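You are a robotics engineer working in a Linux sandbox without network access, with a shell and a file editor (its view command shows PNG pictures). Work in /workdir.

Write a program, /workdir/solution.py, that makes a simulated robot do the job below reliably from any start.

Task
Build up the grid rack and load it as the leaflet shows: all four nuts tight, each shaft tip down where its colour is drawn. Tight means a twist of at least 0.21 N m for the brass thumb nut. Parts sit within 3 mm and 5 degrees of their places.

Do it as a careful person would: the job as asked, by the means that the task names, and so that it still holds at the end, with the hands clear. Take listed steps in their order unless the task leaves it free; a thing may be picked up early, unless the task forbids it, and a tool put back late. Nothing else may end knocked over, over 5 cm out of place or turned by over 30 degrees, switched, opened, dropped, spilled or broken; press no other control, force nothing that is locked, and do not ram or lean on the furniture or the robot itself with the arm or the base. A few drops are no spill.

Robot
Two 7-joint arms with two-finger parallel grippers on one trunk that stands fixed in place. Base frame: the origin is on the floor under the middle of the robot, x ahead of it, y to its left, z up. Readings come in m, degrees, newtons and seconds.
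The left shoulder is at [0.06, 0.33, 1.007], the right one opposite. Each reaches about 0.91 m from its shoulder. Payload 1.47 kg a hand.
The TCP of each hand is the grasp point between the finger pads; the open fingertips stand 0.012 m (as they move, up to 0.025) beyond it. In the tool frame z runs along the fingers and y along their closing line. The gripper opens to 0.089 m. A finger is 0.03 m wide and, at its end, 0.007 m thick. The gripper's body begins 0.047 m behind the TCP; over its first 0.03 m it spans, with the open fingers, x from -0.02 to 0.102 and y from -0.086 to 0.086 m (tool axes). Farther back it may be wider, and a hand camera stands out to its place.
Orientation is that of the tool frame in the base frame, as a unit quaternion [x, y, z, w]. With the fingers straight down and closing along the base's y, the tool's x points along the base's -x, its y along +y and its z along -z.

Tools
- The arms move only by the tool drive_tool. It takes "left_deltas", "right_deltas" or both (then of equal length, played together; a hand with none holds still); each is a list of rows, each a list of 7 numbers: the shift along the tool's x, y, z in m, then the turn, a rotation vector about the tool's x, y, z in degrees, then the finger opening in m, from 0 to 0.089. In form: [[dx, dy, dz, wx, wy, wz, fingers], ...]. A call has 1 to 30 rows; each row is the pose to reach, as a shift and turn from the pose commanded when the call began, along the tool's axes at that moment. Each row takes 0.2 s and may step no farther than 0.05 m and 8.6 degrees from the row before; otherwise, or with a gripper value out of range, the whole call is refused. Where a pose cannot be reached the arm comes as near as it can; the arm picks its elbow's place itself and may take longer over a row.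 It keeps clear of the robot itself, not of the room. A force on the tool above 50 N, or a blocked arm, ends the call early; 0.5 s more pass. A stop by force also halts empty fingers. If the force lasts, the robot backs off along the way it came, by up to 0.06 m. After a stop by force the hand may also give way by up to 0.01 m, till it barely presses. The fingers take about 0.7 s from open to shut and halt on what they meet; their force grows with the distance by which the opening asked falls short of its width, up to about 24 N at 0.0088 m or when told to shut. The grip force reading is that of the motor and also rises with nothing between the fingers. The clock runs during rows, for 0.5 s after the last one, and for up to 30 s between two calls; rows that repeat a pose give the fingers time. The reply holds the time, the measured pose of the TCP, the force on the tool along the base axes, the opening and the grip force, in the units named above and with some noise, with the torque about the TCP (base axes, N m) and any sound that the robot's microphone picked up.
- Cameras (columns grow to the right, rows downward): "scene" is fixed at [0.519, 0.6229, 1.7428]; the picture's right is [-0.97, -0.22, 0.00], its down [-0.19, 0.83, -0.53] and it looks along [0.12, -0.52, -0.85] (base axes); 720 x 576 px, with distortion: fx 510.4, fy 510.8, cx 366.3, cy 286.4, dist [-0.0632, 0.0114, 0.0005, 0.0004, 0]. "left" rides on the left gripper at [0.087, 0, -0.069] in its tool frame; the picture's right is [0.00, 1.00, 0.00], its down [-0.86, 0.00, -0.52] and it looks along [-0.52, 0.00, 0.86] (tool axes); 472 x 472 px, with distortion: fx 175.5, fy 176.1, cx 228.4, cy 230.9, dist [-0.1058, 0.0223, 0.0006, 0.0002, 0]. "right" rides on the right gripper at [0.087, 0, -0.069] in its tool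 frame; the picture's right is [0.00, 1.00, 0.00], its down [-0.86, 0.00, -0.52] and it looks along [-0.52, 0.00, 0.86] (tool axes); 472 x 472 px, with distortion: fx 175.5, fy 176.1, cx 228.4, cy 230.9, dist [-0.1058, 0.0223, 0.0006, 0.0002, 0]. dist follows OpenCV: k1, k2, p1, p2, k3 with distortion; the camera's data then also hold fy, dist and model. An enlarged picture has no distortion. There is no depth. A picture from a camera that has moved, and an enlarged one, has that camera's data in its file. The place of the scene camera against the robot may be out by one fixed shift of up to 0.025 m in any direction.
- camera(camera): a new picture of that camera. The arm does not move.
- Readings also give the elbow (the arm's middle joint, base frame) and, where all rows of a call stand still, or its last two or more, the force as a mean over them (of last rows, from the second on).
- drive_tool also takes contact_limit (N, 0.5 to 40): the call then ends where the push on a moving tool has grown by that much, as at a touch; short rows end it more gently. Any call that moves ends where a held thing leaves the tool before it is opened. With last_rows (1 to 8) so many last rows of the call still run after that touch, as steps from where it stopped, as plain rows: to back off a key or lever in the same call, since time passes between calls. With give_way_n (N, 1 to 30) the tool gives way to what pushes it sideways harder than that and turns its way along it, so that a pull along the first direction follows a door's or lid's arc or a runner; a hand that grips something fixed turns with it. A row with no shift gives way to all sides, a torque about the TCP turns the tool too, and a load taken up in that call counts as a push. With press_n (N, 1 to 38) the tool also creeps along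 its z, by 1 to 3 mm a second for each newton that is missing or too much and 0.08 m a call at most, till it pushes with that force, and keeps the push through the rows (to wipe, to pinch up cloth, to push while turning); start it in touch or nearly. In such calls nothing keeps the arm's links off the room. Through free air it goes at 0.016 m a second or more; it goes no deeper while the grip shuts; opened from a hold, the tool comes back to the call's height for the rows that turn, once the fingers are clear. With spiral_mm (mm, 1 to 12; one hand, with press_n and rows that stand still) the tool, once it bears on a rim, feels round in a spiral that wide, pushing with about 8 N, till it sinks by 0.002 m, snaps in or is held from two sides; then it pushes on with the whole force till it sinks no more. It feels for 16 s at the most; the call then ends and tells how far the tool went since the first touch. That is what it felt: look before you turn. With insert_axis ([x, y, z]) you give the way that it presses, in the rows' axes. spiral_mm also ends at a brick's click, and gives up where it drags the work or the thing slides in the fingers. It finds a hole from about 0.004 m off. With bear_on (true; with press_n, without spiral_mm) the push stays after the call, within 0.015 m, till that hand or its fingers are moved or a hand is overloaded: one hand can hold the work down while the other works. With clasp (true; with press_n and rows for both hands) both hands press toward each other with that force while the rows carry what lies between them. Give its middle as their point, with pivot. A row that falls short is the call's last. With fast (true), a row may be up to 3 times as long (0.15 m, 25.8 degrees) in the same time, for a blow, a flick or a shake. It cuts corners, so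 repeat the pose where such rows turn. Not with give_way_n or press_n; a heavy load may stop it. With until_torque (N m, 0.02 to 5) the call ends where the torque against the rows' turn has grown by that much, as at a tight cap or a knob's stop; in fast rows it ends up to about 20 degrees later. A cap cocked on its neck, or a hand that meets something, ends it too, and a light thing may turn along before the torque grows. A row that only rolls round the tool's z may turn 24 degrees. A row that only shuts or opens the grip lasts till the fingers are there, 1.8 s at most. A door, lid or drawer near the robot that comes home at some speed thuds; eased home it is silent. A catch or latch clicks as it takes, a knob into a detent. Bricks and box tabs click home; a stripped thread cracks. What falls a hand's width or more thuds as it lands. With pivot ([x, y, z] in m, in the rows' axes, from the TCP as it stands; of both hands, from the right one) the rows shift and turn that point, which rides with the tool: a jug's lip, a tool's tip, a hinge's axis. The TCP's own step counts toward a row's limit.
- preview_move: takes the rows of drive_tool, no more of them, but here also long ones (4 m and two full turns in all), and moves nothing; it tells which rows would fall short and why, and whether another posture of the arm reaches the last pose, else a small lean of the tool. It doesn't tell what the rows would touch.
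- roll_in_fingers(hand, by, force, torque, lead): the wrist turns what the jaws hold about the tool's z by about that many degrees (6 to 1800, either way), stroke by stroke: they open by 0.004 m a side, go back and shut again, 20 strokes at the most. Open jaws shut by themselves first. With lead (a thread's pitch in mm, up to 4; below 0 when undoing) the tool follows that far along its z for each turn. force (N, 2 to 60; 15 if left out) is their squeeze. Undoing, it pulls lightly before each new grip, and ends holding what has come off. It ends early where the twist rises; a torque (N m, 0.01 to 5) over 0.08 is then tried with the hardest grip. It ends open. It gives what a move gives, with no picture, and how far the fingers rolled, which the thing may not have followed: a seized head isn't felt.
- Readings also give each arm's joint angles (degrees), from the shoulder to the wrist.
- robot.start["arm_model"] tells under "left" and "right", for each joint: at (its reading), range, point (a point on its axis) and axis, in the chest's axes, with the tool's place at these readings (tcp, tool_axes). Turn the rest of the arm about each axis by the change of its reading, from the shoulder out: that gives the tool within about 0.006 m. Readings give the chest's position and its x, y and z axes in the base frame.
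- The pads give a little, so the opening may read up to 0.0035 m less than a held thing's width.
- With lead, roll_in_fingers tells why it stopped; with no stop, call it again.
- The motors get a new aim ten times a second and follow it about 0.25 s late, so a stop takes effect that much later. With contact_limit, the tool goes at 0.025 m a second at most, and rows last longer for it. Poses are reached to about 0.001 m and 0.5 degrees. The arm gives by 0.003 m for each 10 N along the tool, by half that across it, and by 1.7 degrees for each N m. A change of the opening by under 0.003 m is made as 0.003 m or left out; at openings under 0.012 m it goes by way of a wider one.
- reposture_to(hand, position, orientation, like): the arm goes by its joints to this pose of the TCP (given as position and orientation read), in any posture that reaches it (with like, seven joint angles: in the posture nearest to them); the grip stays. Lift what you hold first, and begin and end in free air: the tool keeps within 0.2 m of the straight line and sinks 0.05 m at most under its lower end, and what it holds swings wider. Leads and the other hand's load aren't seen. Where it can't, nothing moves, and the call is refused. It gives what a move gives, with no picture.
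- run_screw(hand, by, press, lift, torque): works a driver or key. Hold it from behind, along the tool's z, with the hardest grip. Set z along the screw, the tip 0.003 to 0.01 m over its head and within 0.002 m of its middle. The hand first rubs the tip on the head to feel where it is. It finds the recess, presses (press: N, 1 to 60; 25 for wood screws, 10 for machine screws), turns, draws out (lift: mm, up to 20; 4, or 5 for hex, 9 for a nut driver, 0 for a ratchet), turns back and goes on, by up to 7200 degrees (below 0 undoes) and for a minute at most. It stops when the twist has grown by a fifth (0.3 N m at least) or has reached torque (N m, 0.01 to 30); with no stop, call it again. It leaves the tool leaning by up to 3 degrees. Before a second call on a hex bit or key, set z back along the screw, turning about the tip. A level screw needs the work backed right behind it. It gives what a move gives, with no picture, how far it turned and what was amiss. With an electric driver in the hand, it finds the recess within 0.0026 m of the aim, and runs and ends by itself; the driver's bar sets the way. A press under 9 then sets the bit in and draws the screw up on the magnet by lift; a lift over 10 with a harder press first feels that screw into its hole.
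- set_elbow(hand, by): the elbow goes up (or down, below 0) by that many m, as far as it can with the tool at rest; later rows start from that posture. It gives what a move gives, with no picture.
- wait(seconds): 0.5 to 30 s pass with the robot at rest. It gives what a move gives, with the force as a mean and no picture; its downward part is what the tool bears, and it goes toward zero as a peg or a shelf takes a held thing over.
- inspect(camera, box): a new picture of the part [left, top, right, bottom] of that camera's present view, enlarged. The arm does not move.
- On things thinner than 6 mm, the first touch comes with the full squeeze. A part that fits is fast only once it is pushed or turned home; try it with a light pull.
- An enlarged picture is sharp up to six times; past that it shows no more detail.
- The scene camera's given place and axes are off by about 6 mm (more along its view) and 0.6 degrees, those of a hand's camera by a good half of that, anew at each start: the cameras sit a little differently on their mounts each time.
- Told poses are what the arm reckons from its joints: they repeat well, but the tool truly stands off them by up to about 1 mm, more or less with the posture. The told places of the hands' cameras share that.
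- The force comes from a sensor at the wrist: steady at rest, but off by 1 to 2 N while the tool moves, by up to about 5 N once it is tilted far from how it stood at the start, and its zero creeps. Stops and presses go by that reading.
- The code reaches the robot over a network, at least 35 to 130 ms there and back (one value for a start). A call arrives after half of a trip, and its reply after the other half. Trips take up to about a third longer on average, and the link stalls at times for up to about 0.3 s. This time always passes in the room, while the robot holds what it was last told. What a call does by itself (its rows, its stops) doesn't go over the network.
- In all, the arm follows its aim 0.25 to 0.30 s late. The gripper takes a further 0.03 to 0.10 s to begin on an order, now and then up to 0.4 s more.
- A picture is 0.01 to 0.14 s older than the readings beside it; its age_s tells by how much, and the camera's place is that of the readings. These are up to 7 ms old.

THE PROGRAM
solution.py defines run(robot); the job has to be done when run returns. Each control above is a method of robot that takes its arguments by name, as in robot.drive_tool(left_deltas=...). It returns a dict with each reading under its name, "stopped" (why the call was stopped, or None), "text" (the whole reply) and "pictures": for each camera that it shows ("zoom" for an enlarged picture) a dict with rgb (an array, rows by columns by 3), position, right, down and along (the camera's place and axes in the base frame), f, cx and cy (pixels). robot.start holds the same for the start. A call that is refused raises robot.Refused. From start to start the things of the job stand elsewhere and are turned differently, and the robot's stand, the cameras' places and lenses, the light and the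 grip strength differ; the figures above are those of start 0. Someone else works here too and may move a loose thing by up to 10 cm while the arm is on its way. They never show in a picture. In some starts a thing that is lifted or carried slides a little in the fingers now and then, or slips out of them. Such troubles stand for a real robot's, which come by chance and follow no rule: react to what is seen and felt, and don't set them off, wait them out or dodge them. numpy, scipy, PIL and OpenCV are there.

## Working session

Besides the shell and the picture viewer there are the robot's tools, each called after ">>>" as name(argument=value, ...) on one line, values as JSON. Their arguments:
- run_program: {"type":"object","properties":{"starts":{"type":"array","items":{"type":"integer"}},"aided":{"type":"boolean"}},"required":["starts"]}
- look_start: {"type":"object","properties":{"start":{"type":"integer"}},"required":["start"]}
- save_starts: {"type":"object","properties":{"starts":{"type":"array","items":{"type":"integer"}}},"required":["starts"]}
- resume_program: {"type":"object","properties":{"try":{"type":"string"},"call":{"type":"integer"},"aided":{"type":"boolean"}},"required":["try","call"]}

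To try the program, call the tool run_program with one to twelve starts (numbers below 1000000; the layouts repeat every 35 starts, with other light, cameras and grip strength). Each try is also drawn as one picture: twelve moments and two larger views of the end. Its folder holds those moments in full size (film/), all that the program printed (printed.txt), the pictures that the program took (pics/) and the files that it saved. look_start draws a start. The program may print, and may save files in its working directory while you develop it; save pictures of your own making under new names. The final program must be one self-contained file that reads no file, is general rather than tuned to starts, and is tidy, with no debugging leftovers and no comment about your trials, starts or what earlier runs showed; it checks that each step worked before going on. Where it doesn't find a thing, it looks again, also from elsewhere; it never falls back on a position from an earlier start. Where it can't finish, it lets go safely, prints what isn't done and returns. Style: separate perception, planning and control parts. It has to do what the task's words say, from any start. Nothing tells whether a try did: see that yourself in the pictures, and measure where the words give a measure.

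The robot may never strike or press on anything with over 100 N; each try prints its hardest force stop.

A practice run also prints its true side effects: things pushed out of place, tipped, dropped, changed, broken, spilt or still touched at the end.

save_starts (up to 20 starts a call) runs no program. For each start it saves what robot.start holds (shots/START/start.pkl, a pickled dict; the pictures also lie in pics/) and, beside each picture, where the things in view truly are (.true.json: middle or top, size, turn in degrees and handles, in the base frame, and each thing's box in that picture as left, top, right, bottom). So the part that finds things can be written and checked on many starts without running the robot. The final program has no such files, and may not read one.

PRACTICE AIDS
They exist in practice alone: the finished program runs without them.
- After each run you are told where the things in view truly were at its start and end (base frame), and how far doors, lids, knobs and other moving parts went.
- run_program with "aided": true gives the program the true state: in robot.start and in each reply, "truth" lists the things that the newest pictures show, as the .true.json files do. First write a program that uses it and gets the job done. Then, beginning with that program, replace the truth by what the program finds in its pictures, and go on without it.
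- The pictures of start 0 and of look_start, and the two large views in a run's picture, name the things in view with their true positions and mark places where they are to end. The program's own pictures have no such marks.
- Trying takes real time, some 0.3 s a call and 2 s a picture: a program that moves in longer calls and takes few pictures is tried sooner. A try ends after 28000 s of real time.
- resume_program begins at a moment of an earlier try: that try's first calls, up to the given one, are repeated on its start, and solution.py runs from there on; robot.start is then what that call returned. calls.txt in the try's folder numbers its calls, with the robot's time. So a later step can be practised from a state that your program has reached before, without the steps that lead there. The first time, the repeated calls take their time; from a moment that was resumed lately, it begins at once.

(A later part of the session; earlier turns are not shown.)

```bash
cd /workdir; sed -n 1,520p src/e_job.py
```

```text
# ---------------------------------------------------------------------------
# The job
# ---------------------------------------------------------------------------
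WORK_AREA = np.array([0.72, 0.0, 0.78])
# Views are given by the swing round the target and the slant from straight down.
CALIBRATION_VIEWS = [(0, 10), (45, 25), (60, 15), (0, 3), (-60, 15), (-45, 25)]
LOOKOUTS = [(0.0, 0.0, DECK_HEIGHT), *itertools.product((-0.1, 0.12), (-0.52, -0.26, 0.0, 0.26, 0.52), [0.0])]
PLATE_SLOPES = [(x, y) for y in (0, 14, -14, 28, -28) for x in (0, -13, -26, -39, -52, 13, 26, 39)]
TRIES = 10
NUMERICAL_ERRORS = (ValueError, IndexError, np.linalg.LinAlgError, cv2.error)


class Cell:
    """The robot at its bench: looking round, and keeping track of the things."""

    def __init__(self, robot):
        self.link = Link(robot)
        self.bench = Bench(upright(WORK_AREA, 0.0))
        self.bench.fixtures["unseen"] = [slab(self.bench.rack, (0.3, 0.7), -TABLE_DEPTH, 0.17)]
        self.hands = {side: Hand(self.link, side, self.bench) for side in SIDES}
        self.models = [hand.model for hand in self.hands.values()]
        self.eyes = {name: Eye(self.link, name, self.hands) for name in (*SIDES, "scene")}
        self.racks = {}
        self.colours = None
        self.finds, self.blind_spots, self.balked = [], [], []
        self.drags_left = 30
        self.seats = None

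    def park(self, side):
        hand, aside = self.hands[side], 1 if side == "left" else -1
        rest = tool_at(hand.model.shoulder + [0.32, aside * 0.14, 0.11], aside * 20, 15)
        if np.linalg.norm(hand.pose.p - rest.p) > 0.02:
            hand.travel([rest])

    def use(self, side):
        """The hand of one side, with the other out of its way and the rack as this arm measures it."""
        self.park(opposite(side))
        self.bench.rack = self.racks.get(side, self.bench.rack)
        return self.hands[side]

    def side_of(self, point):
        return "left" if point[1] > 0 else "right"

    def look(self, side, target, radius, swing=0.0, slant=5.0, distance=0.35):
        hand = self.use(side)
        hand.travel([viewpoint(hand.model, target, swing, slant, distance, self.bench)], FULL_OPENING)
        return self.eyes[side].zoom(target, radius)

    def survey(self):
        self.bench.loose = []
        self.spot_rack()
        for side in reversed(SIDES):
            self.calibrate(side)
            self.scan(side)
            if self.colours is None:
                self.read_leaflet(side)
        if self.colours is None:
            raise Failure("the leaflet could not be read")
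        self.bench.enter_holders()
        del self.bench.fixtures["unseen"]

    def spot_rack(self):
        """Finds the rack roughly: with the scene camera, past the parked arms, then with the hands' cameras."""
        def views():
            yield self.eyes["scene"].view()
            for side in SIDES:
                self.park(side)
            yield self.eyes["scene"].view()
            for side in SIDES:
                yield self.look(side, WORK_AREA, 0.4, distance=0.45)

        for view in views():
            rack = find_rack(view, WORK_AREA, (0.25, 0.45), 0.12, np.arange(-44, 45, 4))
            if rack is not None:
                self.bench.rack = rack
                self.bench.fixtures["unseen"] = [slab(rack, (0.25, 0.55), -TABLE_DEPTH, 0.13)]
                return
        raise Failure("the rack was not found")

    def calibrate(self, side):
        """Measures the rack, and how the hand's camera sits, from all round."""
        rack, views = None, []
        for swing, slant in CALIBRATION_VIEWS:
            views.append(self.look(side, self.bench.rack.p, 0.17, swing, slant))
            rack = rack or find_rack(views[-1], self.bench.rack.p, (0.05, 0.05), 0.04,
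                                     heading(self.bench.rack.R[:, 0]) + np.arange(-8, 9, 4))
            self.bench.rack = rack or self.bench.rack
        mount, rack, quality = calibrate(views, self.bench.rack)
        if quality < 0.4:
            raise Failure(f"the {side} camera did not make out the rack")
        eye = self.eyes[side]
        eye.mount, eye.cast = mount, eye.cast * colour_cast(views, rack)
        self.racks[side] = self.bench.rack = rack

    def read_leaflet(self, side):
        """Reads the colours from the leaflet's view from above, and notes where its board stands."""
        eye = self.eyes[side]
        self.look(side, self.bench.at(0.25, -0.1, 0), 0.2, slant=40, distance=0.45)
        for y, x in itertools.product((-0.15, -0.35, 0.05, 0.25, 0.45), (0.25, 0.12)):
            view = eye.zoom(self.bench.at(x, y, 0.02), 0.17)
            found = find_map(view)
            if found:
                view = eye.zoom(view.at_height(found[1], self.bench.table + MAP_HEIGHT).mean(0), 0.07)
                again = find_map(view)
                if again and again[0] == found[0]:
                    self.colours = again[0]
                    board = leaflet_frame(view, again[1], self.bench.table)
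                    self.bench.fixtures["leaflet"] = [slab(board, LEAFLET_HALF, -0.01, 0.004)]
                    return

    def scan(self, side):
        """Looks over the rack and over one side of it for the parts as they are laid out."""
        bench = self.bench
        for y in (0.0, 0.32 if side == "left" else -0.32):
            middle = bench.at(-0.02, y, -0.03)
            view = self.look(side, middle, 0.27, slant=10, distance=0.4)
            bench.enter(find_nuts(view, bench.table))
            if y < 0:
                bench.enter(find_shafts(view, bench.rack.p[2]))
            if y > 0:
                tops = np.append(middle[:2], bench.table + SPACER_STAND_HEIGHT + SPACER_LENGTH)
                bench.enter(find_spacers(view, tops, (0.27, 0.27)))
                plate = find_plate(view, bench.rack, np.append(middle[:2], bench.table), (0.15, 0.15), [PLATE_STAND_HEIGHT + PLATE_THICKNESS])
                bench.loose += [] if plate is None else [Part(PLATE, plate)]

    def triangulate(self, kind, centre, radius, slant):
        """The likeliest unknown round part of a kind that views from three sides show near centre, after its quality."""
        bench, side = self.bench, self.side_of(centre)

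        def unexplained(view):
            return [seen for seen in sightings(view, kind, centre, radius, bench.table) if not bench.explains(seen, kind)][:6]

        views, candidates = [self.look(side, centre, radius)], []
        first = unexplained(views[0])
        if first:
            views += [self.look(side, centre, radius, swing, slant) for swing in (50, -50)]
            for sighting in itertools.chain(first, (seen for view in views[1:] for seen in unexplained(view)[:2])):
                candidates += measure(views, kind, sighting, bench.table)
                if bench.likeliest(candidates)[0] > 0.62:
                    break
        return bench.likeliest(candidates)

    def examine(self, kind, centre):
        """A part of a kind that is not yet known, lying in any way near centre; or None."""
        if kind == PLATE:
            side = self.side_of(centre)
            self.look(side, centre, 0.18)
            plate = find_plate(self.eyes[side].view(), self.bench.rack, centre, (0.14, 0.16), np.arange(-0.03, 0.17, 0.02), PLATE_SLOPES)
            return None if plate is None else Part(PLATE, plate)
        quality, part = self.triangulate(kind, centre, 0.19, 25)
        if quality > 0.42:
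            closer = self.triangulate(kind, part.middle, kind.length / 2 + 0.04, 35)
            if closer[0] > 0.5 or quality < 0.62:
                quality, part = closer
        return self.bench.settled(part) if quality > 0.5 else None

    def seek(self, kind, near):
        """Looks for a part of a kind, first where it was last and then all over the table; whether it was found.

        What is found in one place for the third time counts only if there is nothing else."""
        bench, found = self.bench, []

        def repeats(part):
            return sum(other.kind == kind and np.linalg.norm(part.middle - other.middle) < 0.01 for other in self.finds)

        lookouts = sorted((bench.at(*spot) for spot in LOOKOUTS), key=lambda point: np.linalg.norm((point - near)[:2]))
        for part in filter(None, (self.examine(kind, centre) for centre in [np.append(near[:2], bench.rack.p[2]), *lookouts])):
            found.append(part)
            if repeats(part) < 2:
                break
        if found:
            bench.loose.insert(0, min(found, key=repeats))
            self.finds.append(bench.loose[0])
        return bool(found)

    def seek_lost(self):
        while self.bench.lost:
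            part = self.bench.lost[-1]
            self.seek(part.kind, part.middle)
            self.bench.lost.pop()

    def stock(self, kind):
        """The loose parts of a kind, the last found first; looks for one if none is known."""
        if not any(part.kind == kind for part in self.bench.loose) and not self.seek(kind, self.bench.at(0, 0.3, 0)):
            raise Failure(f"no {kind.name} was found")
        return [part for part in self.bench.loose if part.kind == kind]

    def stud_top(self, side, corner):
        """A stud's top as the hand's camera sees it from where it is."""
        guess = self.bench.at(*corner, STUD_HEIGHT)
        top = locate(self.eyes[side].zoom(guess, 0.015), STUD_OUTLINE, guess, 0.004)
        return guess if top is None or np.linalg.norm(top - guess) > 0.004 else top

    def top_near(self, side, kind, guess, within, rise, plugged=False):
        """The middle of an upright part's top face as the hand's camera sees it from where it is, or None."""
        view = self.eyes[side].zoom(guess, kind.stretches[0][2] + within + 0.005)
        return find_top(view, kind, guess, within, rise, plugged)


class Handler(Cell):
    """Taking loose parts up and setting them down."""

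    def balks(self, pose):
        """How often the fingers have failed to get to about this pose."""
        return sum(np.linalg.norm(pose.p - other.p) < 0.015 and angle_between(pose.R, other.R) < 15 for other in self.balked)

    def workable(self, part, grips, onward):
        """One of the first grips that an arm can easily go on from, and its way; onward gives the poses to follow."""
        solids, best, least, rank = self.bench.solids(part), (None, None), 50.0, 0
        for grip in grips[:100]:
            hand = self.hands[grip.side]
            way = [grip.approach, grip.pose, grip.approach, *onward(grip)]
            strain = rank + 15 * self.balks(grip.pose) + hand.model.best_posture(way, solids, hand.joints)[1]
            if strain < least:
                best, least = (grip, way), strain
            rank += np.isfinite(strain)
            if least < rank + 7:
                break
        return best

    def close_look(self, side, part):
        """The part as the hand's camera sees it from where it is. It counts as lost till it is in the fingers.

        A part that was missed here before, and then found in the same place, is only hidden from this side."""
        eye = self.eyes[side]
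        seen = refit(eye.view() if part.kind == PLATE else eye.zoom(part.middle, part.kind.length / 2 + 0.025), part)
        self.bench.lose(part)
        if seen is None and all(np.linalg.norm(part.middle - spot) > 0.005 for spot in self.blind_spots):
            self.blind_spots.append(part.middle)
            raise Failure(f"the {part.kind.name} was not where it had been")
        return seen or part

    def grasp(self, part, grip, way):
        """Shuts a hand on a part; gives the hand."""
        hand = self.use(grip.side)
        self.balked.append(grip.pose)
        hand.travel(way, grip.opening)
        seen = self.close_look(grip.side, part)
        change = compose(seen.pose, inverse(part.pose))
        approach, pose = compose(change, grip.approach), compose(change, grip.pose)
        hand.settle(approach, 0.001)
        if hand.feel_to(pose, 4.0, 0.005) > 0.004 or not hand.shut_on(grip.width):
            hand.fingers(grip.opening)
            hand.float_to(approach, step=0.01)
            raise Failure(f"the fingers missed the {part.kind.name}")
        self.balked.pop()
        self.bench.lost.remove(part)
        hand.hold(part.kind, compose(pose, grip.held))
        return hand

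    def pick(self, part, grip, way):
        """Takes a part up and lifts it off what it lies on; gives the hand."""
        hand = self.grasp(part, grip, way)
        axis = hand.load.pose.R[:, 2]
        upright_rod = part.kind not in (NUT, PLATE) and axis[2] > 0.6
        hand.glide(shifted(hand.aim, axis * 0.042 if upright_rod else UP * (0.008 if part.kind == NUT else 0.03)), step=0.008)
        return hand

    def fetch(self, part, choice, onward, sides=SIDES):
        """Picks a part up by one of these holds; where none will do, moves it to a better place instead."""
        models = [self.hands[side].model for side in sides]
        grip, way = self.workable(part, free_grips(models, part, choice, self.bench) if choice else [], onward)
        if grip is None:
            self.rearrange(part)
            raise Failure(f"the {part.kind.name} had to be moved first")
        return self.pick(part, grip, way)

    def rearrange(self, part):
        """Moves a part to the front of the rack, turned as near as can be to the way it is wanted."""
        pairs = transfers(self.models, part, self.bench)
        downs = {id(grip): down for grip, down in pairs}
        grip, way = self.workable(part, [grip for grip, _ in pairs], lambda grip: [shifted(downs[id(grip)], UP * 0.1), downs[id(grip)]])
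        if grip is not None:
            self.put_down(self.pick(part, grip, way), downs[id(grip)], grip.opening)
        else:
            self.drag(part)

    def restore_plate(self, plate):
        """Lifts the grid plate back onto its stand, or slides it there where only outer holes have room."""
        model, stand = self.hands["left"].model, self.bench.plate_stand
        options = [] if stand is None else shifting_grips(model, plate, self.bench)
        grip, way = self.workable(plate, options, lambda grip: [compose(stand, inverse(grip.held))])
        if grip is None:
            raise Failure("there is no room to take the grid plate")
        if np.linalg.norm(grip.held.p) < 0.04:
            self.unload(self.pick(plate, grip, way))
        else:
            hand = self.grasp(plate, grip, way)
            hand.move(shifted(way[-1], UP * 0.002), step=0.005, angle=2.0, contact_limit=20.0)
            hand.let_go(PLATE_OPENING, UP * 0.05)

    def put_down(self, hand, down, opening):
        hand.carry(shifted(down, UP * 0.015), down)
        hand.feel_to(shifted(down, -UP * 0.004), 3.0, 0.002)
        hand.let_go(opening, UP * 0.05)
        self.seek_lost()

    def bearable(self, drag):
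        hand = self.hands[drag.side]
        return hand.model.best_posture([drag.pose, shifted(drag.pose, drag.shift)], self.bench.solids(), hand.joints)[1] < 50

    def drag(self, part):
        """Shifts a part along the table toward where there is room to take it."""
        options = (drag for least in (0.0015, -0.002)
                   for drag in sorted(drags(self.models, part, self.bench, least), key=lambda drag: self.balks(drag.pose)))
        drag = next(filter(self.bearable, options), None) if self.drags_left else None
        if drag is None:
            self.bench.lose(part)
            raise Failure(f"there is no room to take or to shift the {part.kind.name}")
        self.drags_left -= 1
        self.balked.append(drag.pose)
        seen = refit(self.look(drag.side, part.middle, part.kind.length / 2 + 0.025, distance=0.2), part) or part
        hand, start = self.hands[drag.side], compose(seen.pose, compose(inverse(part.pose), drag.pose))
        hand.travel([shifted(start, UP * 0.03), start, shifted(start, drag.shift)], drag.opening)
        self.bench.lose(part)
        hand.settle(shifted(start, UP * 0.014), 0.0005)
        if drag.manner == "hook":
            hand.feel_to(shifted(start, -UP * 0.003), 3.0, 0.001)
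            hand.wipe(drag.shift, 5.0)
        elif hand.feel_to(start, 3.0, 0.001) < 0.003:
            if drag.manner == "tow":
                hand.fingers(0.0)
                start = shifted(start, UP * 0.003)
            hand.feel_to(shifted(start, drag.shift), 14.0 if part.kind.colour in SHAFTS else 8.0, 0.002)
            hand.fingers(drag.opening)
        if hand.rise_to(hand.pose.p[2] + 0.04, step=0.005, contact_limit=12.0):
            hand.float_to(shifted(start, UP * 0.008), shifted(start, UP * 0.03), step=0.004, contact_limit=12.0)
        self.finds.clear()
        self.seek_lost()

    def measure_held(self, hand):
        """Finds the round part in a hand; whether it lies there about as it was thought to."""
        eye, kind = self.eyes[hand.side], hand.held.kind

        def end_on(part, within=0.008):
            if unit(at(hand.pose, *CAMERA_IN_TOOL) - part.pose.p)[2] < 0.8 or part.lean > 15:
                return None
            return find_end_on(eye.zoom(part.pose.p, kind.stretches[0][2] + within + 0.004), part, within)

        seen = None if kind.colour in SHAFTS else end_on(hand.load)
        if seen is None:
            swung_part = self.from_the_side(hand) if kind != NUT and np.linalg.norm(hand.held.pose.p) < 0.04 else None
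            guess = swung_part or hand.load
            seen = end_on(guess) or end_on(guess, 0.025) if kind.colour in SHAFTS else None
            seen = seen or find_held(eye.zoom((guess.pose.p + hand.pose.p) / 2, 0.06), guess, hand.pose, 0 if swung_part else 45)
        if seen is None:
            raise Failure(f"the {kind.name} is not seen in the hand")
        thought = hand.load.pose
        hand.hold(kind, seen.pose)
        return np.linalg.norm(seen.pose.p - thought.p) < 0.006 and np.linalg.norm(seen.pose.R[:, 2] - thought.R[:, 2]) < 0.05

    def from_the_side(self, hand):
        """The part that hangs in a hand, swung as the other hand's camera sees it; or None."""
        other = self.hands[opposite(hand.side)]
        post = side_post(other.model, self.bench)
        if np.linalg.norm(other.pose.p - post.p) > 0.02:
            other.travel([post])
        return find_swung(self.eyes[other.side].zoom(hand.load.middle, 0.6 * hand.held.kind.length + 0.01), hand.load, hand.pose)

    def present(self, hand, stations):
        """Brings the load to the first of the stations that suit the way it lies in the fingers when it gets there."""
        for _ in range(3):
            way = stations(hand.held.pose)
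            if room(hand.model, stacked(way), hand.opening, self.bench).min() < 0 and self.unload(hand):
                raise Failure("a part had slid too far in the fingers")
            hand.carry(*way)
            if self.measure_held(hand):
                return
        raise Failure(f"the {hand.held.kind.name} keeps sliding in the fingers")

    def unload(self, hand):
        """Sets what a hand holds down, the grid plate on its stand; whether there was a place for it."""
        if hand.held.kind == PLATE:
            stand, opening = self.bench.plate_stand, PLATE_OPENING
            down = stand and compose(stand, inverse(hand.held.pose))
        else:
            opening = min(FULL_OPENING, hand.opening + 0.016)
            down, _ = set_down(hand.model, hand.load, hand.held.pose, opening, self.bench)
        if down is not None:
            self.put_down(hand, down, opening)
        return down is not None

    def persist(self, step, *arguments):
        """Repeats a step till it succeeds. A part that it fails with twice in the hand is set down and taken anew."""
        stuck = 0
        for tries_left in reversed(range(TRIES)):
            try:
                for hand in self.hands.values():
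                    if hand.held and stuck > 1:
                        self.unload(hand)
                return step(*arguments)
            except (Failure, *NUMERICAL_ERRORS) as error:
                if not tries_left:
                    raise Failure(error) from error
                stuck = stuck + 1 if self.holder() else 0
                self.back_off()
        return None

    def stand_clear(self):
        """Sets down what the hands hold and takes them away from the bench."""
        for _ in range(3):
            with contextlib.suppress(Failure):
                for hand in self.hands.values():
                    if hand.held and not self.unload(hand):
                        hand.feel_to(shifted(hand.pose, -UP * 0.25))
                        hand.let_go(FULL_OPENING, UP * 0.05)
                for side in SIDES:
                    self.park(side)
                return

    def holder(self):
        return next((hand for hand in self.hands.values() if hand.held), None)

    def back_off(self):
        """Lifts the empty hands away from whatever lies near their fingers."""
        for hand in self.hands.values():
            if not hand.held and hand.pose.p[2] < self.bench.table + 0.25:
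                hand.rise_to(hand.pose.p[2] + 0.06, step=0.015)


class Job(Handler):
    """The leaflet's steps. A place is the middle of a built-in part's top face, in the rack's frame."""

    def install(self, kind, place, fit):
        """Fits a part of a kind, unless one has got to the place by itself, and checks that it sits there."""
        if not self.holder():
            if self.arrived(kind, place):
                return
            self.seek_lost()
            if self.arrived(kind, place):
                return
        fit(kind, place)
        if not self.arrived(kind, place):
            raise Failure(f"the {kind.name} does not sit in its place")

    def arrived(self, kind, place):
        """Whether a part that was let go or lost near a place sits there; it then counts as built in."""
        bench, goal = self.bench, self.bench.at(*place)
        for parts in (bench.lost, bench.loose):
            for part in parts:
                if part.kind == kind and np.linalg.norm((part.pose.p - goal)[:2]) < 0.04 and part.pose.p[2] > goal[2] - 0.02:
                    pose = self.deck_pose(goal) if kind == PLATE else self.seated_pose(kind, place)
                    if pose is not None:
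                        parts.remove(part)
                        bench.built.append(Part(kind, pose))
                        return True
        return False

    def seated_pose(self, kind, place):
        """The frame of the round part at a place, or None; a nut may still stand high on its thread."""
        side = min(SIDES, key=lambda side: np.linalg.norm(self.hands[side].pose.p - self.bench.at(*place)))
        hand, goal = self.use(side), self.bench.at(*place)
        if np.linalg.norm((hand.pose.p - goal)[:2]) > 0.03 or not 0.01 < hand.pose.p[2] - goal[2] < 0.07:
            hand.travel([tool_at(goal + UP * 0.05, hand.model.bearing(goal), 50)], HEAD_OPENING)
        play = 0.006 if kind == NUT else 0.0
        top = self.top_near(side, kind, goal + UP * play, 0.006, 0.012, plugged=True)
        if top is None or np.linalg.norm((top - goal)[:2]) > 0.005 or abs(top[2] - goal[2] - play) > 0.007 + play:
            return None
        return upright(top, 0.0)

    def deck_pose(self, goal):
        """The frame of the grid plate if it lies on the spacers, else None."""
        hand, deck = self.use("left"), Pose(goal, self.bench.rack.R)
        hand.travel([tool_at(goal + UP * (HEAD_LENGTH + 0.03), hand.model.bearing(goal), 50)], HEAD_OPENING)
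        found = fit_plate(self.eyes["left"].zoom(goal, 0.17), [deck])
        if found is None or np.linalg.norm(found.p - goal) > 0.007 or angle_between(found.R, deck.R) > 2.5:
            return None
        return upright(np.append(found.p[:2], goal[2]), heading(found.R[:, 0]))

    def free_nuts(self):
        """Moves the nuts that the finished rack would shut in."""
        for _ in range(2 * TRIES):
            self.seek_lost()
            finished = self.bench.finished()
            shut_in = [nut for nut in self.bench.loose if nut.kind == NUT and nut.pose.p[0] > finished.rack.p[0]
                       and grip_space(self.models, nut, finished) < 0.004]
            if not shut_in:
                return
            self.rearrange(shut_in[0])

    def slip_on(self, hand, place, step, depth, limit):
        """Feels the held part's bore onto the stud at a place; gives the tool's pose right over the stud."""
        yaw = facing(hand.pose)
        over = standing(hand.held.pose, self.stud_top(hand.side, place[:2]) + UP * (hand.held.kind.length + 0.005), yaw)
        hand.glide(shifted(over, UP * 0.008), step=0.012)
        return hand.feel_in(over, search_pattern(yaw, step, 2)[:13], depth, 0.004, limit)

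    def fit_spacer(self, kind, place):
        def stations(model, held):
            return stud_stations(model, held, self.bench.at(*place[:2], STUD_HEIGHT), SPACER_LENGTH, STUD_HEIGHT + 0.004)

        hand = self.holder()
        if hand is None:
            spacer = min(self.stock(SPACER), key=lambda part: (self.on_peg(part), part.pose.p[1]))
            hand = self.fetch(spacer, SPACER_HOLDS, lambda grip: stations(self.hands[grip.side].model, grip.held))
        self.present(hand, functools.partial(stations, hand.model))
        over = self.slip_on(hand, place, 0.002, 0.014, 4.0)
        seat = shifted(over, -UP * (STUD_HEIGHT + 0.005))
        if not any(hand.feel_to(seat, limit, 0.005) < 0.01 for limit in (7.0, 12.0)):
            hand.float_to(over, shifted(over, UP * 0.012), step=0.01)
            raise Failure("the spacer did not slide down the stud")
        hand.let_go(SPACER_OPENING, UP * 0.06)

    def on_peg(self, spacer):
        return spacer.lean < 1 and abs(spacer.pose.p[2] - self.bench.table - SPACER_STAND_HEIGHT - SPACER_LENGTH) < 0.002

    def fit_plate(self, kind, place):
        bench = self.bench
        hand = self.use("left")

        def stations(held):
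            over = plate_over_studs(bench.rack, plate_pitch(hand.model, held, bench.rack))
            return [compose(plate, inverse(held)) for plate in (shifted(over, bench.rack.R @ (-0.02, 0.05, 0.022)), over)]

        if hand.held is None:
            plate = self.stock(PLATE)[0]
            grip = fitting_grip(hand.model, plate, bench)
            if grip is None:
                self.restore_plate(plate)
                raise Failure("the grid plate had to be moved first")
```

```bash
cd /workdir; sed -n 520,760p src/e_job.py
```

```text
                raise Failure("the grid plate had to be moved first")
            self.pick(plate, grip, [grip.approach, grip.pose, shifted(grip.pose, UP * 0.17), *stations(grip.held)])
        self.measure_held_plate(hand)
        hand.carry(*stations(hand.held.pose))
        self.measure_held_plate(hand)
        hand.glide(shifted(stations(hand.held.pose)[1], UP * 0.004), step=0.012)
        self.measure_held_plate(hand)
        if not any(self.thread_plate(hand, shifted(stations(hand.held.pose)[1], shift))
                   for shift in search_pattern(0.0, 0.0015, 2)):
            raise Failure("the grid plate did not go onto the studs")
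        seat = Pose(np.append(compose(hand.aim, hand.held.pose).p[:2], bench.at(*place)[2] - 0.002), bench.rack.R)
        hand.move(compose(seat, inverse(hand.held.pose)), step=0.002, angle=1.0, contact_limit=8.0)
        hand.let_go(PLATE_OPENING, -hand.pose.R[:, 2] * 0.05)

    def thread_plate(self, hand, over):
        """Lowers the grid plate from a tool pose; whether all four studs came through. If not, it is lifted off."""
        def heights():
            """Of the plate's corner holes over the studs' tops."""
            with contextlib.suppress(Failure):
                self.measure_held_plate(hand)
            return np.array([at(hand.load.pose, *corner)[2] for corner in CORNERS]) - self.bench.at(0, 0, STUD_HEIGHT)[2]

        hand.settle(shifted(over, UP * 0.002))
        free = hand.reading("ft_force")
        hand.ease_by(-0.006 - heights().max(), free, 1.4)
        lowered = heights()
        if lowered.max() < -0.0015:
            return True
        hand.ease_by(0.010 - lowered.min(), free, 6.0)
        hand.ease_by(max(0.0, 0.008 - heights().min()), free, 6.0)
        return False

    def measure_held_plate(self, hand):
        """Finds the grid plate in a hand, where it may have swung about the closing line."""
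        load, tool = hand.load.pose, hand.pose
        swings = sorted(range(-42, 43, 7), key=abs)
        plate = fit_plate(self.eyes[hand.side].view(), [turned(load, load.p, tool.R[:, 1], swing) for swing in swings])
        if plate is None:
            raise Failure("the grid plate is not seen in the hand")
        hand.hold(PLATE, plate)

    def start_nut(self, kind, place):
        def stations(model, held):
            return stud_stations(model, held, self.bench.at(*place[:2], STUD_HEIGHT), NUT_HEIGHT, 0.012)

        hand = self.holder()
        if hand is None:
            nut = min(self.stock(NUT), key=lambda nut: (nut.lean < 15 and grip_space(self.models, nut, self.bench) < 0.004,
                                                        -nut.pose.p[1] * np.sign(place[1])))
            hand = self.fetch(nut, NUT_HOLDS if nut.lean < 15 else None, lambda grip: stations(self.hands[grip.side].model, grip.held))
        self.present(hand, functools.partial(stations, hand.model))
        self.slip_on(hand, place, 0.0012, 0.013, 3.0)
        hand.let_go(NUT_OPENING, UP * HOVER)

    def tighten(self, place):
        """Tightens the nut at a place, and looks whether it has come down onto the grid plate."""
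        hand, top = self.use("left" if place[1] > 0 else "right"), self.bench.at(*place)
        stroke = turning_stroke(hand.model, self.bench.at(*place[:2], DECK_HEIGHT + NUT_PAD_HEIGHT), self.bench)
        hand.travel(stroke.way(), NUT_OPENING)
        stroke = stroke._replace(foot=np.append(self.stud_top(hand.side, place[:2])[:2], stroke.foot[2]))
        if not Spanner(hand, stroke).tighten():
            raise Failure("the nut did not get tight")
        for swing in (0, stroke.half / 2, -stroke.half / 2):
            hand.settle(stroke.pose(swing, HOVER), 0.002)
            seen = self.top_near(hand.side, NUT, top, 0.004, 0.012, plugged=True)
            if seen is not None and seen[2] < top[2] + 0.007:
                return
        raise Failure("the nut is not seen down on the grid plate")

    def overlook(self, top, back=0.0):
        """Brings the left camera over a part's top, always to the same place relative to it, or so far back from there."""
        hand = self.use("left")
        yaw = hand.model.bearing(top)
        above = within_reach(hand.model, shifted(standing(head_hold(hand.model, top), top, yaw), UP * 0.045))
        view = shifted(above, (UP * 0.15 - level(yaw)) * back)
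        if np.linalg.norm(hand.pose.p - view.p) > 0.004:
            hand.travel([view], HEAD_OPENING)

    def top_from_above(self, kind, guess):
        """An upright part's top as the left camera sees it from right above, or None."""
        self.overlook(guess)
        return self.top_near("left", kind, guess, 0.008, 0.008, plugged=True)

    def gauge(self):
        """Finds where the shafts' caps are to be from the four nuts, so that the camera's own errors cancel."""
        self.use("left")
        offsets = []
        for corner in CORNERS:
            guess = self.bench.at(*corner, DECK_HEIGHT + NUT_HEIGHT)
            top = self.top_from_above(NUT, guess)
            if top is None or np.linalg.norm((top - guess)[:2]) > 0.006:
                raise Failure("a nut is not seen on its stud")
            offsets.append((top - guess) * [1, 1, 0])
        slopes = np.linalg.lstsq(np.insert(CORNERS, 2, 1, axis=1), np.array(offsets), rcond=None)[0]
        self.seats = {cell: self.bench.at(*cell, DECK_HEIGHT + HEAD_LENGTH) + [*cell, 1] @ slopes for cell in CELLS}

    def load_shaft(self, kind, place):
        """The right hand takes a lying shaft by its body and stands it up; the left takes it by its head."""
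        left, right = self.hands["left"], self.hands["right"]
        seat = self.seats[place[:2]]
        wanted = head_hold(left.model, seat)

        def stations(held):
            seated = standing(held, seat, left.model.bearing(seat))
            return [shifted(seated, UP * (SHAFT_LENGTH - HEAD_LENGTH + 0.012)), seated]

        if self.holder() is None:
            shaft = min(self.stock(kind), key=lambda part: (self.in_tray(part), -part.pose.p[1]))
            if shaft.lean < 30:
                self.fetch(shaft, HEAD_HOLDS, lambda grip: stations(grip.held), ["left"])
            else:
                self.fetch(shaft, BODY_HOLDS, lambda grip: [shifted(grip.pose, UP * 0.1), handover(
                    right.model, left.model, grip.held, wanted, self.bench.without(shaft))], ["right"])
        if right.held:
            self.pass_shaft(wanted, stations(wanted))
        right.travel([side_post(right.model, self.bench)])
        self.bench.rack = self.racks["left"]
        self.present(left, stations)
        self.centre_shaft(kind, seat, self.insert_shaft(*stations(left.held.pose)))

    def in_tray(self, shaft):
        return abs(shaft.lean - 90) < 1 and abs(shaft.pose.p[2] - self.bench.rack.p[2]) < 0.002

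    def pass_shaft(self, wanted, onward):
        left, right, bench = self.hands["left"], self.hands["right"], self.bench
        kind = right.held.kind
        self.present(right, lambda held: [handover(right.model, left.model, held, wanted, bench)])
        right.settle(standing(right.held.pose, right.load.pose.p, facing(right.pose)), 0.001)
        taken = standing(wanted, right.load.pose.p, facing(right.pose) - HANDOVER_ANGLE)
        bench.rack = self.racks["left"]
        bench.fixtures["giver"] = [*part_solids(right.load), slab(right.pose, (0.11, 0.07), -0.3, -0.04)]
        try:
            left.travel([shifted(taken, UP * 0.05), taken, *onward], HEAD_OPENING)
        finally:
            del bench.fixtures["giver"]
        cap = right.load.pose.p
        for rise, within in ((0.025, 0.02), (0.0, 0.008), (0.0, 0.008)):
            cap = self.top_near("left", kind, cap, within, within)
            if cap is None:
                raise Failure("the shaft's cap is not seen")
            goal = shifted(taken, cap - compose(taken, wanted).p + UP * rise)
            if np.linalg.norm(left.pose.p - goal.p) > 0.0015 and left.feel_to(goal, step=0.005) > 0.004:
                left.float_to(shifted(goal, UP * 0.05), step=0.01)
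                raise Failure("the fingers did not get down beside the shaft's head")
        if not left.shut_on(2 * HEAD_RADIUS):
            left.fingers(HEAD_OPENING)
            raise Failure("the fingers missed the shaft's head")
        right.held = None
        left.hold(kind, upright(cap, 0.0))
        right.fingers(0.06)
        right.glide(withdrawn(right.pose, 0.12))

    def insert_shaft(self, over, seated):
        """Lowers the shaft into its cell, tip, hexagon and shoulder in turn; gives the pose in which it was let go."""
        hand, yaw = self.hands["left"], facing(over)
        try:
            hand.feel_in(over, [level(yaw) * far for far in (0.0, 0.008, -0.008, 0.016, -0.016)], 0.066, 0.005, 4.0)
            hand.float_to(shifted(over, -UP * 0.066), step=0.005)
            near = shifted(seated, UP * 0.02)
            if hand.feel_to(near, step=0.005) > 0.003:
                raise Failure("the shaft's body caught in its cell")
            hand.feel_in(near, search_pattern(yaw, 0.002, 2)[:11], 0.023, 0.008, 5.0)
        except Failure:
            if hand.held:
                hand.float_to(Pose(np.append(hand.aim.p[:2], over.p[2]), hand.aim.R), step=0.01)
            raise
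        release = hand.pose
        hand.let_go(HEAD_OPENING, UP * 0.045)
        return release

    def shaft_offsets(self, kind, seat):
        """How far the cap, the flange and the middle of the shaft in a cell lie off the cell's axis; or None."""
        self.overlook(seat, 0.11)
        front = self.eyes["left"].zoom(seat - UP * 0.02, 0.04)
        cap = self.top_from_above(kind, seat)
        if cap is None or abs(cap[2] - seat[2]) > 0.006:
            return None
        return (cap - np.outer((0.0, HEAD_LENGTH, SHAFT_LENGTH / 2), find_axis(front, kind, cap)) - seat) * [1, 1, 0]

    def centre_shaft(self, kind, seat, release):
        """Shifts a shaft till its flange lies flat in the middle of its cell, taking it again where it was let go."""
        hand = self.hands["left"]
        for allowed in np.linspace(0.0014, 0.0026, 7):
            offsets = self.shaft_offsets(kind, seat)
            if offsets is None or np.linalg.norm(offsets, axis=1).max() < allowed:
                return
            hand.glide(shifted(release, UP * 0.035), step=0.015)
            if hand.feel_to(release, step=0.005) < 0.003 and hand.shut_on(2 * HEAD_RADIUS):
                forward = level(facing(release))
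                release = shifted(release, forward * (forward @ (hand.pose.p - release.p)) - np.clip(offsets[1], -0.003, 0.003))
                hand.float_to(shifted(hand.pose, UP * 0.003))
                hand.settle(shifted(release, UP * 0.002), 0.0005)
                hand.move(release, rest=1)
                release = Pose(np.append(hand.pose.p[:2], release.p[2]), release.R)
            hand.fingers(HEAD_OPENING)
            hand.float_to(shifted(release, UP * 0.045), step=0.015)

    def load_cell(self, index):
        self.install(SHAFTS[self.colours[index]], (*CELLS[index], DECK_HEIGHT + HEAD_LENGTH), self.load_shaft)

    def review(self):
        """Looks once more at each shaft's cap on the finished rack."""
        self.look("left", self.bench.at(0, 0, DECK_HEIGHT + HEAD_LENGTH), 0.15, distance=0.22)
        for colour, seat in zip(self.colours, self.seats.values()):
            cap = self.top_near("left", SHAFTS[colour], seat, 0.008, 0.0)
            if cap is None or np.linalg.norm(cap - seat) > 0.007:
                raise Failure(f"a {colour} shaft is no longer seen in its place")

    def steps(self):
        """The leaflet's steps in their order, each as what it does, a method and its arguments."""
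        yield "find the parts and read the leaflet", self.survey, ()
        yield "move the nuts out from behind the rack", self.free_nuts, ()
        for number, corner in enumerate(CORNERS, 1):
            yield f"fit spacer {number}", self.install, (SPACER, (*corner, SPACER_LENGTH), self.fit_spacer)
        yield "fit the grid plate", self.install, (PLATE, (0, 0, DECK_HEIGHT), self.fit_plate)
        for number, corner in enumerate(CORNERS, 1):
            place = (*corner, DECK_HEIGHT + NUT_HEIGHT)
            yield f"start nut {number}", self.install, (NUT, place, self.start_nut)
            yield f"tighten nut {number}", self.tighten, (place,)
        yield "measure the rack by its nuts", self.gauge, ()
        for index in range(len(CELLS)):
            yield f"load shaft {index + 1}", self.load_cell, (index,)
        yield "check the finished rack", self.review, ()

    def work(self):
        steps = self.steps()
        for name, step, arguments in steps:
            try:
                self.persist(step, *arguments)
            except Failure as failure:
                print(f"Stopped, as {failure}. Not done:", ", ".join([name, *(later[0] for later in steps)]))
        self.stand_clear()


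def run(robot):
    Job(robot).work()
```

```bash
cd /workdir; cat src/d_control.py
```

```text
# ---------------------------------------------------------------------------
# Control
# ---------------------------------------------------------------------------
EASING_STEP = 0.0015
SIDEWAYS_STIFFNESS = 5000.0


class Link:
    """The robot together with its newest readings."""

    def __init__(self, robot):
        self.robot = robot
        self.readings = dict(robot.start)

    def call(self, control, **arguments):
        try:
            reply = getattr(self.robot, control)(**arguments)
        except self.robot.Refused as refusal:
            raise Failure(f"{control} was refused: {refusal}") from refusal
        self.readings.update(reply)
        return reply


class Hand:
    """One arm with its gripper. held is the part in its fingers, in the tool frame."""

    def __init__(self, link, side, bench):
        self.link, self.side, self.bench = link, side, bench
        self.model = ArmModel(link.robot.start, side)
        self.aim, self.grip = self.pose, FULL_OPENING
        self.held = None

    def reading(self, name):
        return np.array(self.link.readings[f"{self.side}_{name}"], float)

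    @property
    def pose(self):
        return Pose(self.reading("position"), Rotation.from_quat(self.reading("orientation")).as_matrix())

    @property
    def joints(self):
        return self.reading("joint angles")

    @property
    def opening(self):
        return float(self.reading("opening"))

    @property
    def load(self):
        """The held part in the base frame."""
        return Part(self.held.kind, compose(self.pose, self.held.pose))

    def spheres(self):
        spheres = [finger_spheres(self.opening), hand_spheres(self.opening)]
        return np.vstack(spheres + [part_spheres(self.held)] if self.held else spheres)

    def hold(self, kind, pose):
        """Notes where the part in the fingers is now."""
        self.held = Part(kind, compose(inverse(self.pose), pose))

    def part_from_load(self):
        """From now on the load has to be seen again before it counts as anywhere."""
        self.bench.lost.append(self.load)
        self.held = None

    def drive(self, steps, **options):
        """Plays (pose, opening) steps, 30 a call. Gives the reason of an early end, or None."""
        for first in range(0, len(steps), 30):
            poses, openings = zip(*steps[first:first + 30])
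            rows = []
            for pose, opening in zip(poses, openings):
                local = compose(inverse(self.aim), pose)
                rows.append([*local.p.tolist(), *Rotation.from_matrix(local.R).as_rotvec(degrees=True).tolist(), opening])
            stopped = self.link.call("drive_tool", **{f"{self.side}_deltas": rows}, **options)["stopped"]
            self.grip = openings[-1]
            self.aim = nearest_on([self.aim, *poses], self.pose) if stopped else poses[-1]
            if self.held and (self.opening < 0.006 or "left the tool" in (stopped or "")):
                self.aim = self.pose
                self.part_from_load()
                raise Failure(f"the {self.bench.lost[-1].kind.name} slipped out of the fingers")
            if stopped:
                return stopped
        return None

    def move(self, *poses, step=0.035, angle=7.0, rest=0, **options):
        """Goes through the poses in straight lines, and stays at the last for some rows."""
        way = along([self.aim, *poses], step, angle) + [poses[-1]] * rest
        return self.drive([(pose, self.grip) for pose in way], **options)

    def float_to(self, *poses, **options):
        """A move that ends at rest in free air, where the measured pose is the one to count on from."""
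        stopped = self.move(*poses, rest=3, **options)
        self.aim = self.pose
        return stopped

    def glide(self, *poses, **options):
        """A move through free air, which has to arrive."""
        stopped = self.float_to(*poses, **options)
        for _ in range(2):
            if not stopped and np.linalg.norm(self.pose.p - poses[-1].p) > 0.003:
                stopped = self.float_to(poses[-1], step=0.012)
        if stopped or np.linalg.norm(self.pose.p - poses[-1].p) > 0.006:
            raise Failure(f"the {self.side} hand did not get where it was sent ({stopped or 'out of reach'})")

    def settle(self, pose, within=0.0006):
        """Goes to a pose nearby and takes out what is left of the miss."""
        for _ in range(3):
            if np.linalg.norm(self.pose.p - pose.p) < within and angle_between(self.pose.R, pose.R) < 0.4:
                break
            self.float_to(pose, step=0.012)

    def fingers(self, opening):
        self.drive([(self.aim, opening)])

    def feel_to(self, goal, limit=5.0, step=0.004):
        """Goes toward a pose till something bears against it, not just jolts it; gives the distance that was left."""
        free = self.reading("ft_force")
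        for _ in range(3):
            if not self.move(goal, step=step, contact_limit=limit) or np.linalg.norm(self.reading("ft_force") - free) > 0.35 * limit:
                break
        return np.linalg.norm(self.pose.p - goal.p)

    def feel_in(self, above, shifts, depth, slack, limit):
        """Lowers the load from a pose, with one shift after another, till it goes in; gives that pose."""
        free = self.reading("ft_force")
        for shift in shifts:
            start = shifted(above, shift)
            self.settle(start)
            if np.linalg.norm(self.reading("ft_force") - free) > 7.0:
                break
            if self.feel_to(shifted(start, -UP * depth), limit, 0.002) < slack:
                return start
            self.float_to(start, step=0.005)
        raise Failure(f"the {self.held.kind.name} did not go in")

    def ease_by(self, rise, free, limit):
        """Goes up or down in short steps, giving way to what pushes the load aside, till it is held back with limit.

        free is the force as it reads with the load in free air."""
        height = self.aim.p[2] + rise
        for _ in range(10 + int(abs(rise) / EASING_STEP)):
            push, step = self.reading("ft_force") - free, np.clip(height - self.aim.p[2], -EASING_STEP, EASING_STEP)
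            aside = np.linalg.norm(push[:2])
            shift = np.append(push[:2] / aside * min(aside / SIDEWAYS_STIFFNESS, 0.001) if aside > 1.2 else (0.0, 0.0),
                              step if -push[2] * np.sign(step) < limit else 0.0)
            if np.linalg.norm(shift) < 1e-5:
                return
            self.move(shifted(self.aim, shift), rest=2)

    def wipe(self, shift, force):
        """Goes along a level shift while it presses down."""
        down = (-UP @ self.aim.R).tolist()
        self.drive([(self.aim, self.grip)] * 4 + [(pose, self.grip) for pose in between(self.aim, shifted(self.aim, shift), 0.0025, 5.0)],
                   press_n=force, insert_axis=down, contact_limit=2 * force)
        self.aim = self.pose

    def shut_on(self, width):
        """Shuts the fingers; whether they met a part of this width."""
        self.fingers(0.0)
        return width - 0.006 < self.opening < width + 0.003

    def let_go(self, opening, clear):
        """Opens the fingers and moves them away by the shift clear."""
        self.part_from_load()
        self.fingers(opening)
        self.float_to(within_reach(self.model, shifted(self.pose, clear)), step=0.015)

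    def pace(self, way, **usual):
        """How to go along a way: the empty hand feels its way where it passes close by anything."""
        if not self.held and gaps(stacked([way[0], *along(way, 0.01, 3.0)]), self.spheres(), self.bench.solids()).min() < 0.006:
            return {"step": 0.008, "contact_limit": 12.0}
        return usual

    def rise_to(self, height, **options):
        way = rising(self.model, self.pose, height, escape(self.model, self.pose, self.spheres(), self.bench))
        return self.float_to(*way, **self.pace(way, **options))

    def set_opening(self, opening):
        """Brings the empty fingers to an opening, once they have risen so far that they meet nothing."""
        swept = np.vstack([spheres(width) for width in np.linspace(opening, self.opening, 6) for spheres in (finger_spheres, hand_spheres)])
        way = rising(self.model, self.pose, self.bench.table + 0.3, escape(self.model, self.pose, self.spheres(), self.bench))
        free = (gaps(stacked(way), swept, self.bench.solids()) > 0.008).argmax()
        if free and self.float_to(*way[1:free + 1], **self.pace(way[:free + 1], step=0.012)):
            raise Failure(f"the {self.side} hand is held back")
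        self.fingers(opening)

    def reposture(self, pose, joints):
        """Swings the arm by its joints into a posture; False if that way is not free."""
        swing = np.linspace(self.joints, joints, 20)
        if clearance(*self.model.all_spheres(swing, self.spheres()), self.bench.solids()).min() < 0.02:
            return False
        try:
            self.link.call("reposture_to", hand=self.side, position=pose.p.tolist(),
                           orientation=Rotation.from_matrix(pose.R).as_quat().tolist(), like=joints.tolist())
        except Failure:
            return False
        self.aim = self.pose
        return True

    def travel(self, way, opening=None):
        """Goes round all obstacles to the first pose of a way, in a posture that suits the whole way."""
        if opening is not None and abs(opening - self.grip) > 0.001:
            self.set_opening(opening)
        model, bench, spheres = self.model, self.bench, self.spheres()
        pace = {"step": 0.02, "angle": 5.0} if self.held else {}
        route = clear_route(model, self.joints, self.pose, way[0], spheres, bench)
        strain = model.strain(self.joints[None], route + way[1:], bench.solids())[0]
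        if strain > (80 if self.held else 5):
            gate = rising(model, way[0], bench.table + 0.34, escape(model, way[0], spheres, bench))[-1]
            joints, eased = model.best_posture([gate, *way], bench.solids(), self.joints)
            if eased < strain - 2:
                self.rise_to(gate.p[2], **pace)
                if not self.reposture(gate, joints):
                    self.float_to(*clear_route(model, self.joints, self.pose, gate, spheres, bench), **pace)
                    self.reposture(gate, joints)
                route = clear_route(model, self.joints, self.pose, way[0], spheres, bench)
        self.glide(*route[1:], **self.pace(route, **pace))

    def carry(self, *way):
        """Brings the load to the first pose of a way, low over the table where it stays upright and the arm allows that."""
        load = self.held.pose.R[:, 2]
        if self.held.kind != PLATE and (self.pose.R @ load) @ (way[0].R @ load) > 0.9:
            route, solids = low_route(self.model, self.pose, way[0], self.held.kind, self.spheres(), self.bench), self.bench.solids()
            if (squeeze(route, self.spheres(), solids) < 0.003
                    and self.model.strain(self.joints[None], [*route, *way[1:]], solids)[0] < 80):
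                return self.glide(*route[1:], step=0.016, angle=5.0)
        return self.travel(list(way))


# Twists in N m: a nut that has met the plate, what the leaflet asks for, and that with a good margin.
SEATED, TIGHT, FIRM = 0.13, 0.21, 0.32


def shows(twists, level):
    """Whether more than one reading lies above a level."""
    return sum(twist > level for twist in twists) >= 2


class Spanner:
    """A hand over a thumb nut, which it turns stroke by stroke while it reads the twist."""

    def __init__(self, hand, stroke):
        self.hand, self.stroke, self.half = hand, stroke, stroke.half
        self.idle = [self.idle_torque(swing) for swing in (-self.half, self.half)]

    def torque(self):
        hand = self.hand
        return (hand.reading("ft_torque") + np.cross(hand.pose.p - self.stroke.foot, hand.reading("ft_force")))[2]

    def idle_torque(self, swing):
        """What the torque about the stud reads at this swing while the tool touches nothing."""
        self.hand.glide(self.stroke.pose(swing, HOVER))
        readings = []
        for _ in range(4):
            self.hand.link.call("wait", seconds=0.5)
            readings.append(self.torque())
        return np.mean(readings)

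    def twist(self):
        return self.torque() - np.interp(self.stroke.swing(self.hand.pose), (-self.half, self.half), self.idle)

    def sweep(self, end, opening, angle=8):
        start = self.stroke.swing(self.hand.aim)
        return [(self.stroke.pose(swing), opening) for swing in np.linspace(start, end, int(abs(end - start) / angle) + 2)[1:]]

    def regrip(self):
        hand = self.hand
        hand.drive([(hand.aim, NUT_OPENING), *self.sweep(self.half, NUT_OPENING), (self.stroke.pose(self.half), 0.0)])

    def spin(self):
        """Makes one stroke; whether the nut resisted."""
        self.regrip()
        return bool(self.hand.drive(self.sweep(-self.half, 0.0), until_torque=TIGHT)) or self.twist() > SEATED

    def inch(self):
        """Makes one stroke in small steps, and gives the twist after each."""
        self.regrip()
        for swing in np.arange(self.half - 4, -self.half, -4):
            self.hand.drive([(self.stroke.pose(swing), 0.0)])
            yield self.twist()

    def nip(self):
        """Makes brisk strokes. The pads slip, but take the nut a little farther than in a slow pull."""
        for _ in range(int(np.ceil(140 / self.half))):
            self.regrip()
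            self.hand.drive(self.sweep(-self.half, 0.0, 24), fast=True)

    def run_home(self):
        """Runs the nut down and pulls it up; whether it took the twist that counts as tight."""
        seated, twists = False, []
        for _ in range(int(5 * 360 / self.half)):
            if not seated:
                seated, twists = self.spin(), []
                continue
            for twist in self.inch():
                twists.append(twist)
                if shows(twists, FIRM):
                    return True
            seated = max(twists[-10:]) > SEATED
            if seated and sum(twist > SEATED for twist in twists) >= (12 if shows(twists, TIGHT) else 60):
                self.nip()
                return shows(twists, TIGHT)
        return False

    def tighten(self):
        """Goes down beside the nut, runs it home and comes away again; whether it is tight."""
        hand, stroke = self.hand, self.stroke
        hand.glide(stroke.pose(0, HOVER))
        hand.settle(stroke.pose(0, HOVER), 0.001)
        if hand.feel_to(stroke.pose(0), 4.0) > 0.0025:
            raise Failure("the fingers did not get down beside the nut")
        tight = self.run_home()
        hand.drive([(hand.aim, NUT_OPENING), *self.sweep(0.0, NUT_OPENING)])
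        hand.glide(stroke.pose(0, HOVER))
        return tight


class Eye:
    """A camera, on a hand or fixed in the room."""

    def __init__(self, link, name, hands):
        self.link, self.name, self.hands = link, name, hands
        self.mount, self.cast = np.zeros(6), 1.0
        self.first = link.robot.start["pictures"][name]
        self.place = compose(inverse(self.carrier()), View(self.first).told)

    def carrier(self):
        return self.hands[self.name].pose if self.name in self.hands else upright([0, 0, 0], 0)

    def blockers(self):
        """Spheres of both arms, but for those of this camera's own housing."""
        parts = [hand.model.link_spheres(hand.joints[None]) for hand in self.hands.values()]
        spheres = [np.column_stack([centres[0], radii]) for centres, radii in parts]
        for hand in self.hands.values():
            own = np.vstack([finger_spheres(hand.opening), hand_spheres(hand.opening)])
            spheres.append(np.column_stack([placed(hand.pose, own), own[:, 3]]))
        spheres = np.vstack(spheres)
        lens = compose(self.carrier(), self.place).p
        return spheres[np.linalg.norm(spheres[:, :3] - lens, axis=1) > spheres[:, 3] + 0.005]

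    def developed(self, picture):
        """The view in a new picture, which also tells where the hand has got to since its last reading."""
        if self.name in self.hands:
            self.link.readings[f"{self.name}_position"] = np.array(picture["position"]) - self.carrier().R @ self.place.p
        return View(picture, self.mount, self.cast, self.blockers())

    def view(self):
        return self.developed(self.link.call("camera", camera=self.name)["pictures"][self.name])

    def zoom(self, centre, radius):
        """An enlarged picture of a ball of this radius."""
        whole = View(self.first)
        whole.pose = nudged(compose(self.carrier(), self.place), self.mount)
        outline = ring(radius, count=12)[:, :3] @ whole.pose.R.T + centre
        pixels = np.clip(whole.project(outline), 0, whole.size)
        side = np.clip(np.ptp(pixels, axis=0).max(), whole.size.min() / 8, whole.size.min())
        corner = np.clip((pixels.min(0) + pixels.max(0) - side) / 2, 0, whole.size - side)
        box = [int(value) for value in (*corner, *(corner + side))]
        return self.developed(self.link.call("inspect", camera=self.name, box=box)["pictures"]["zoom"])
```

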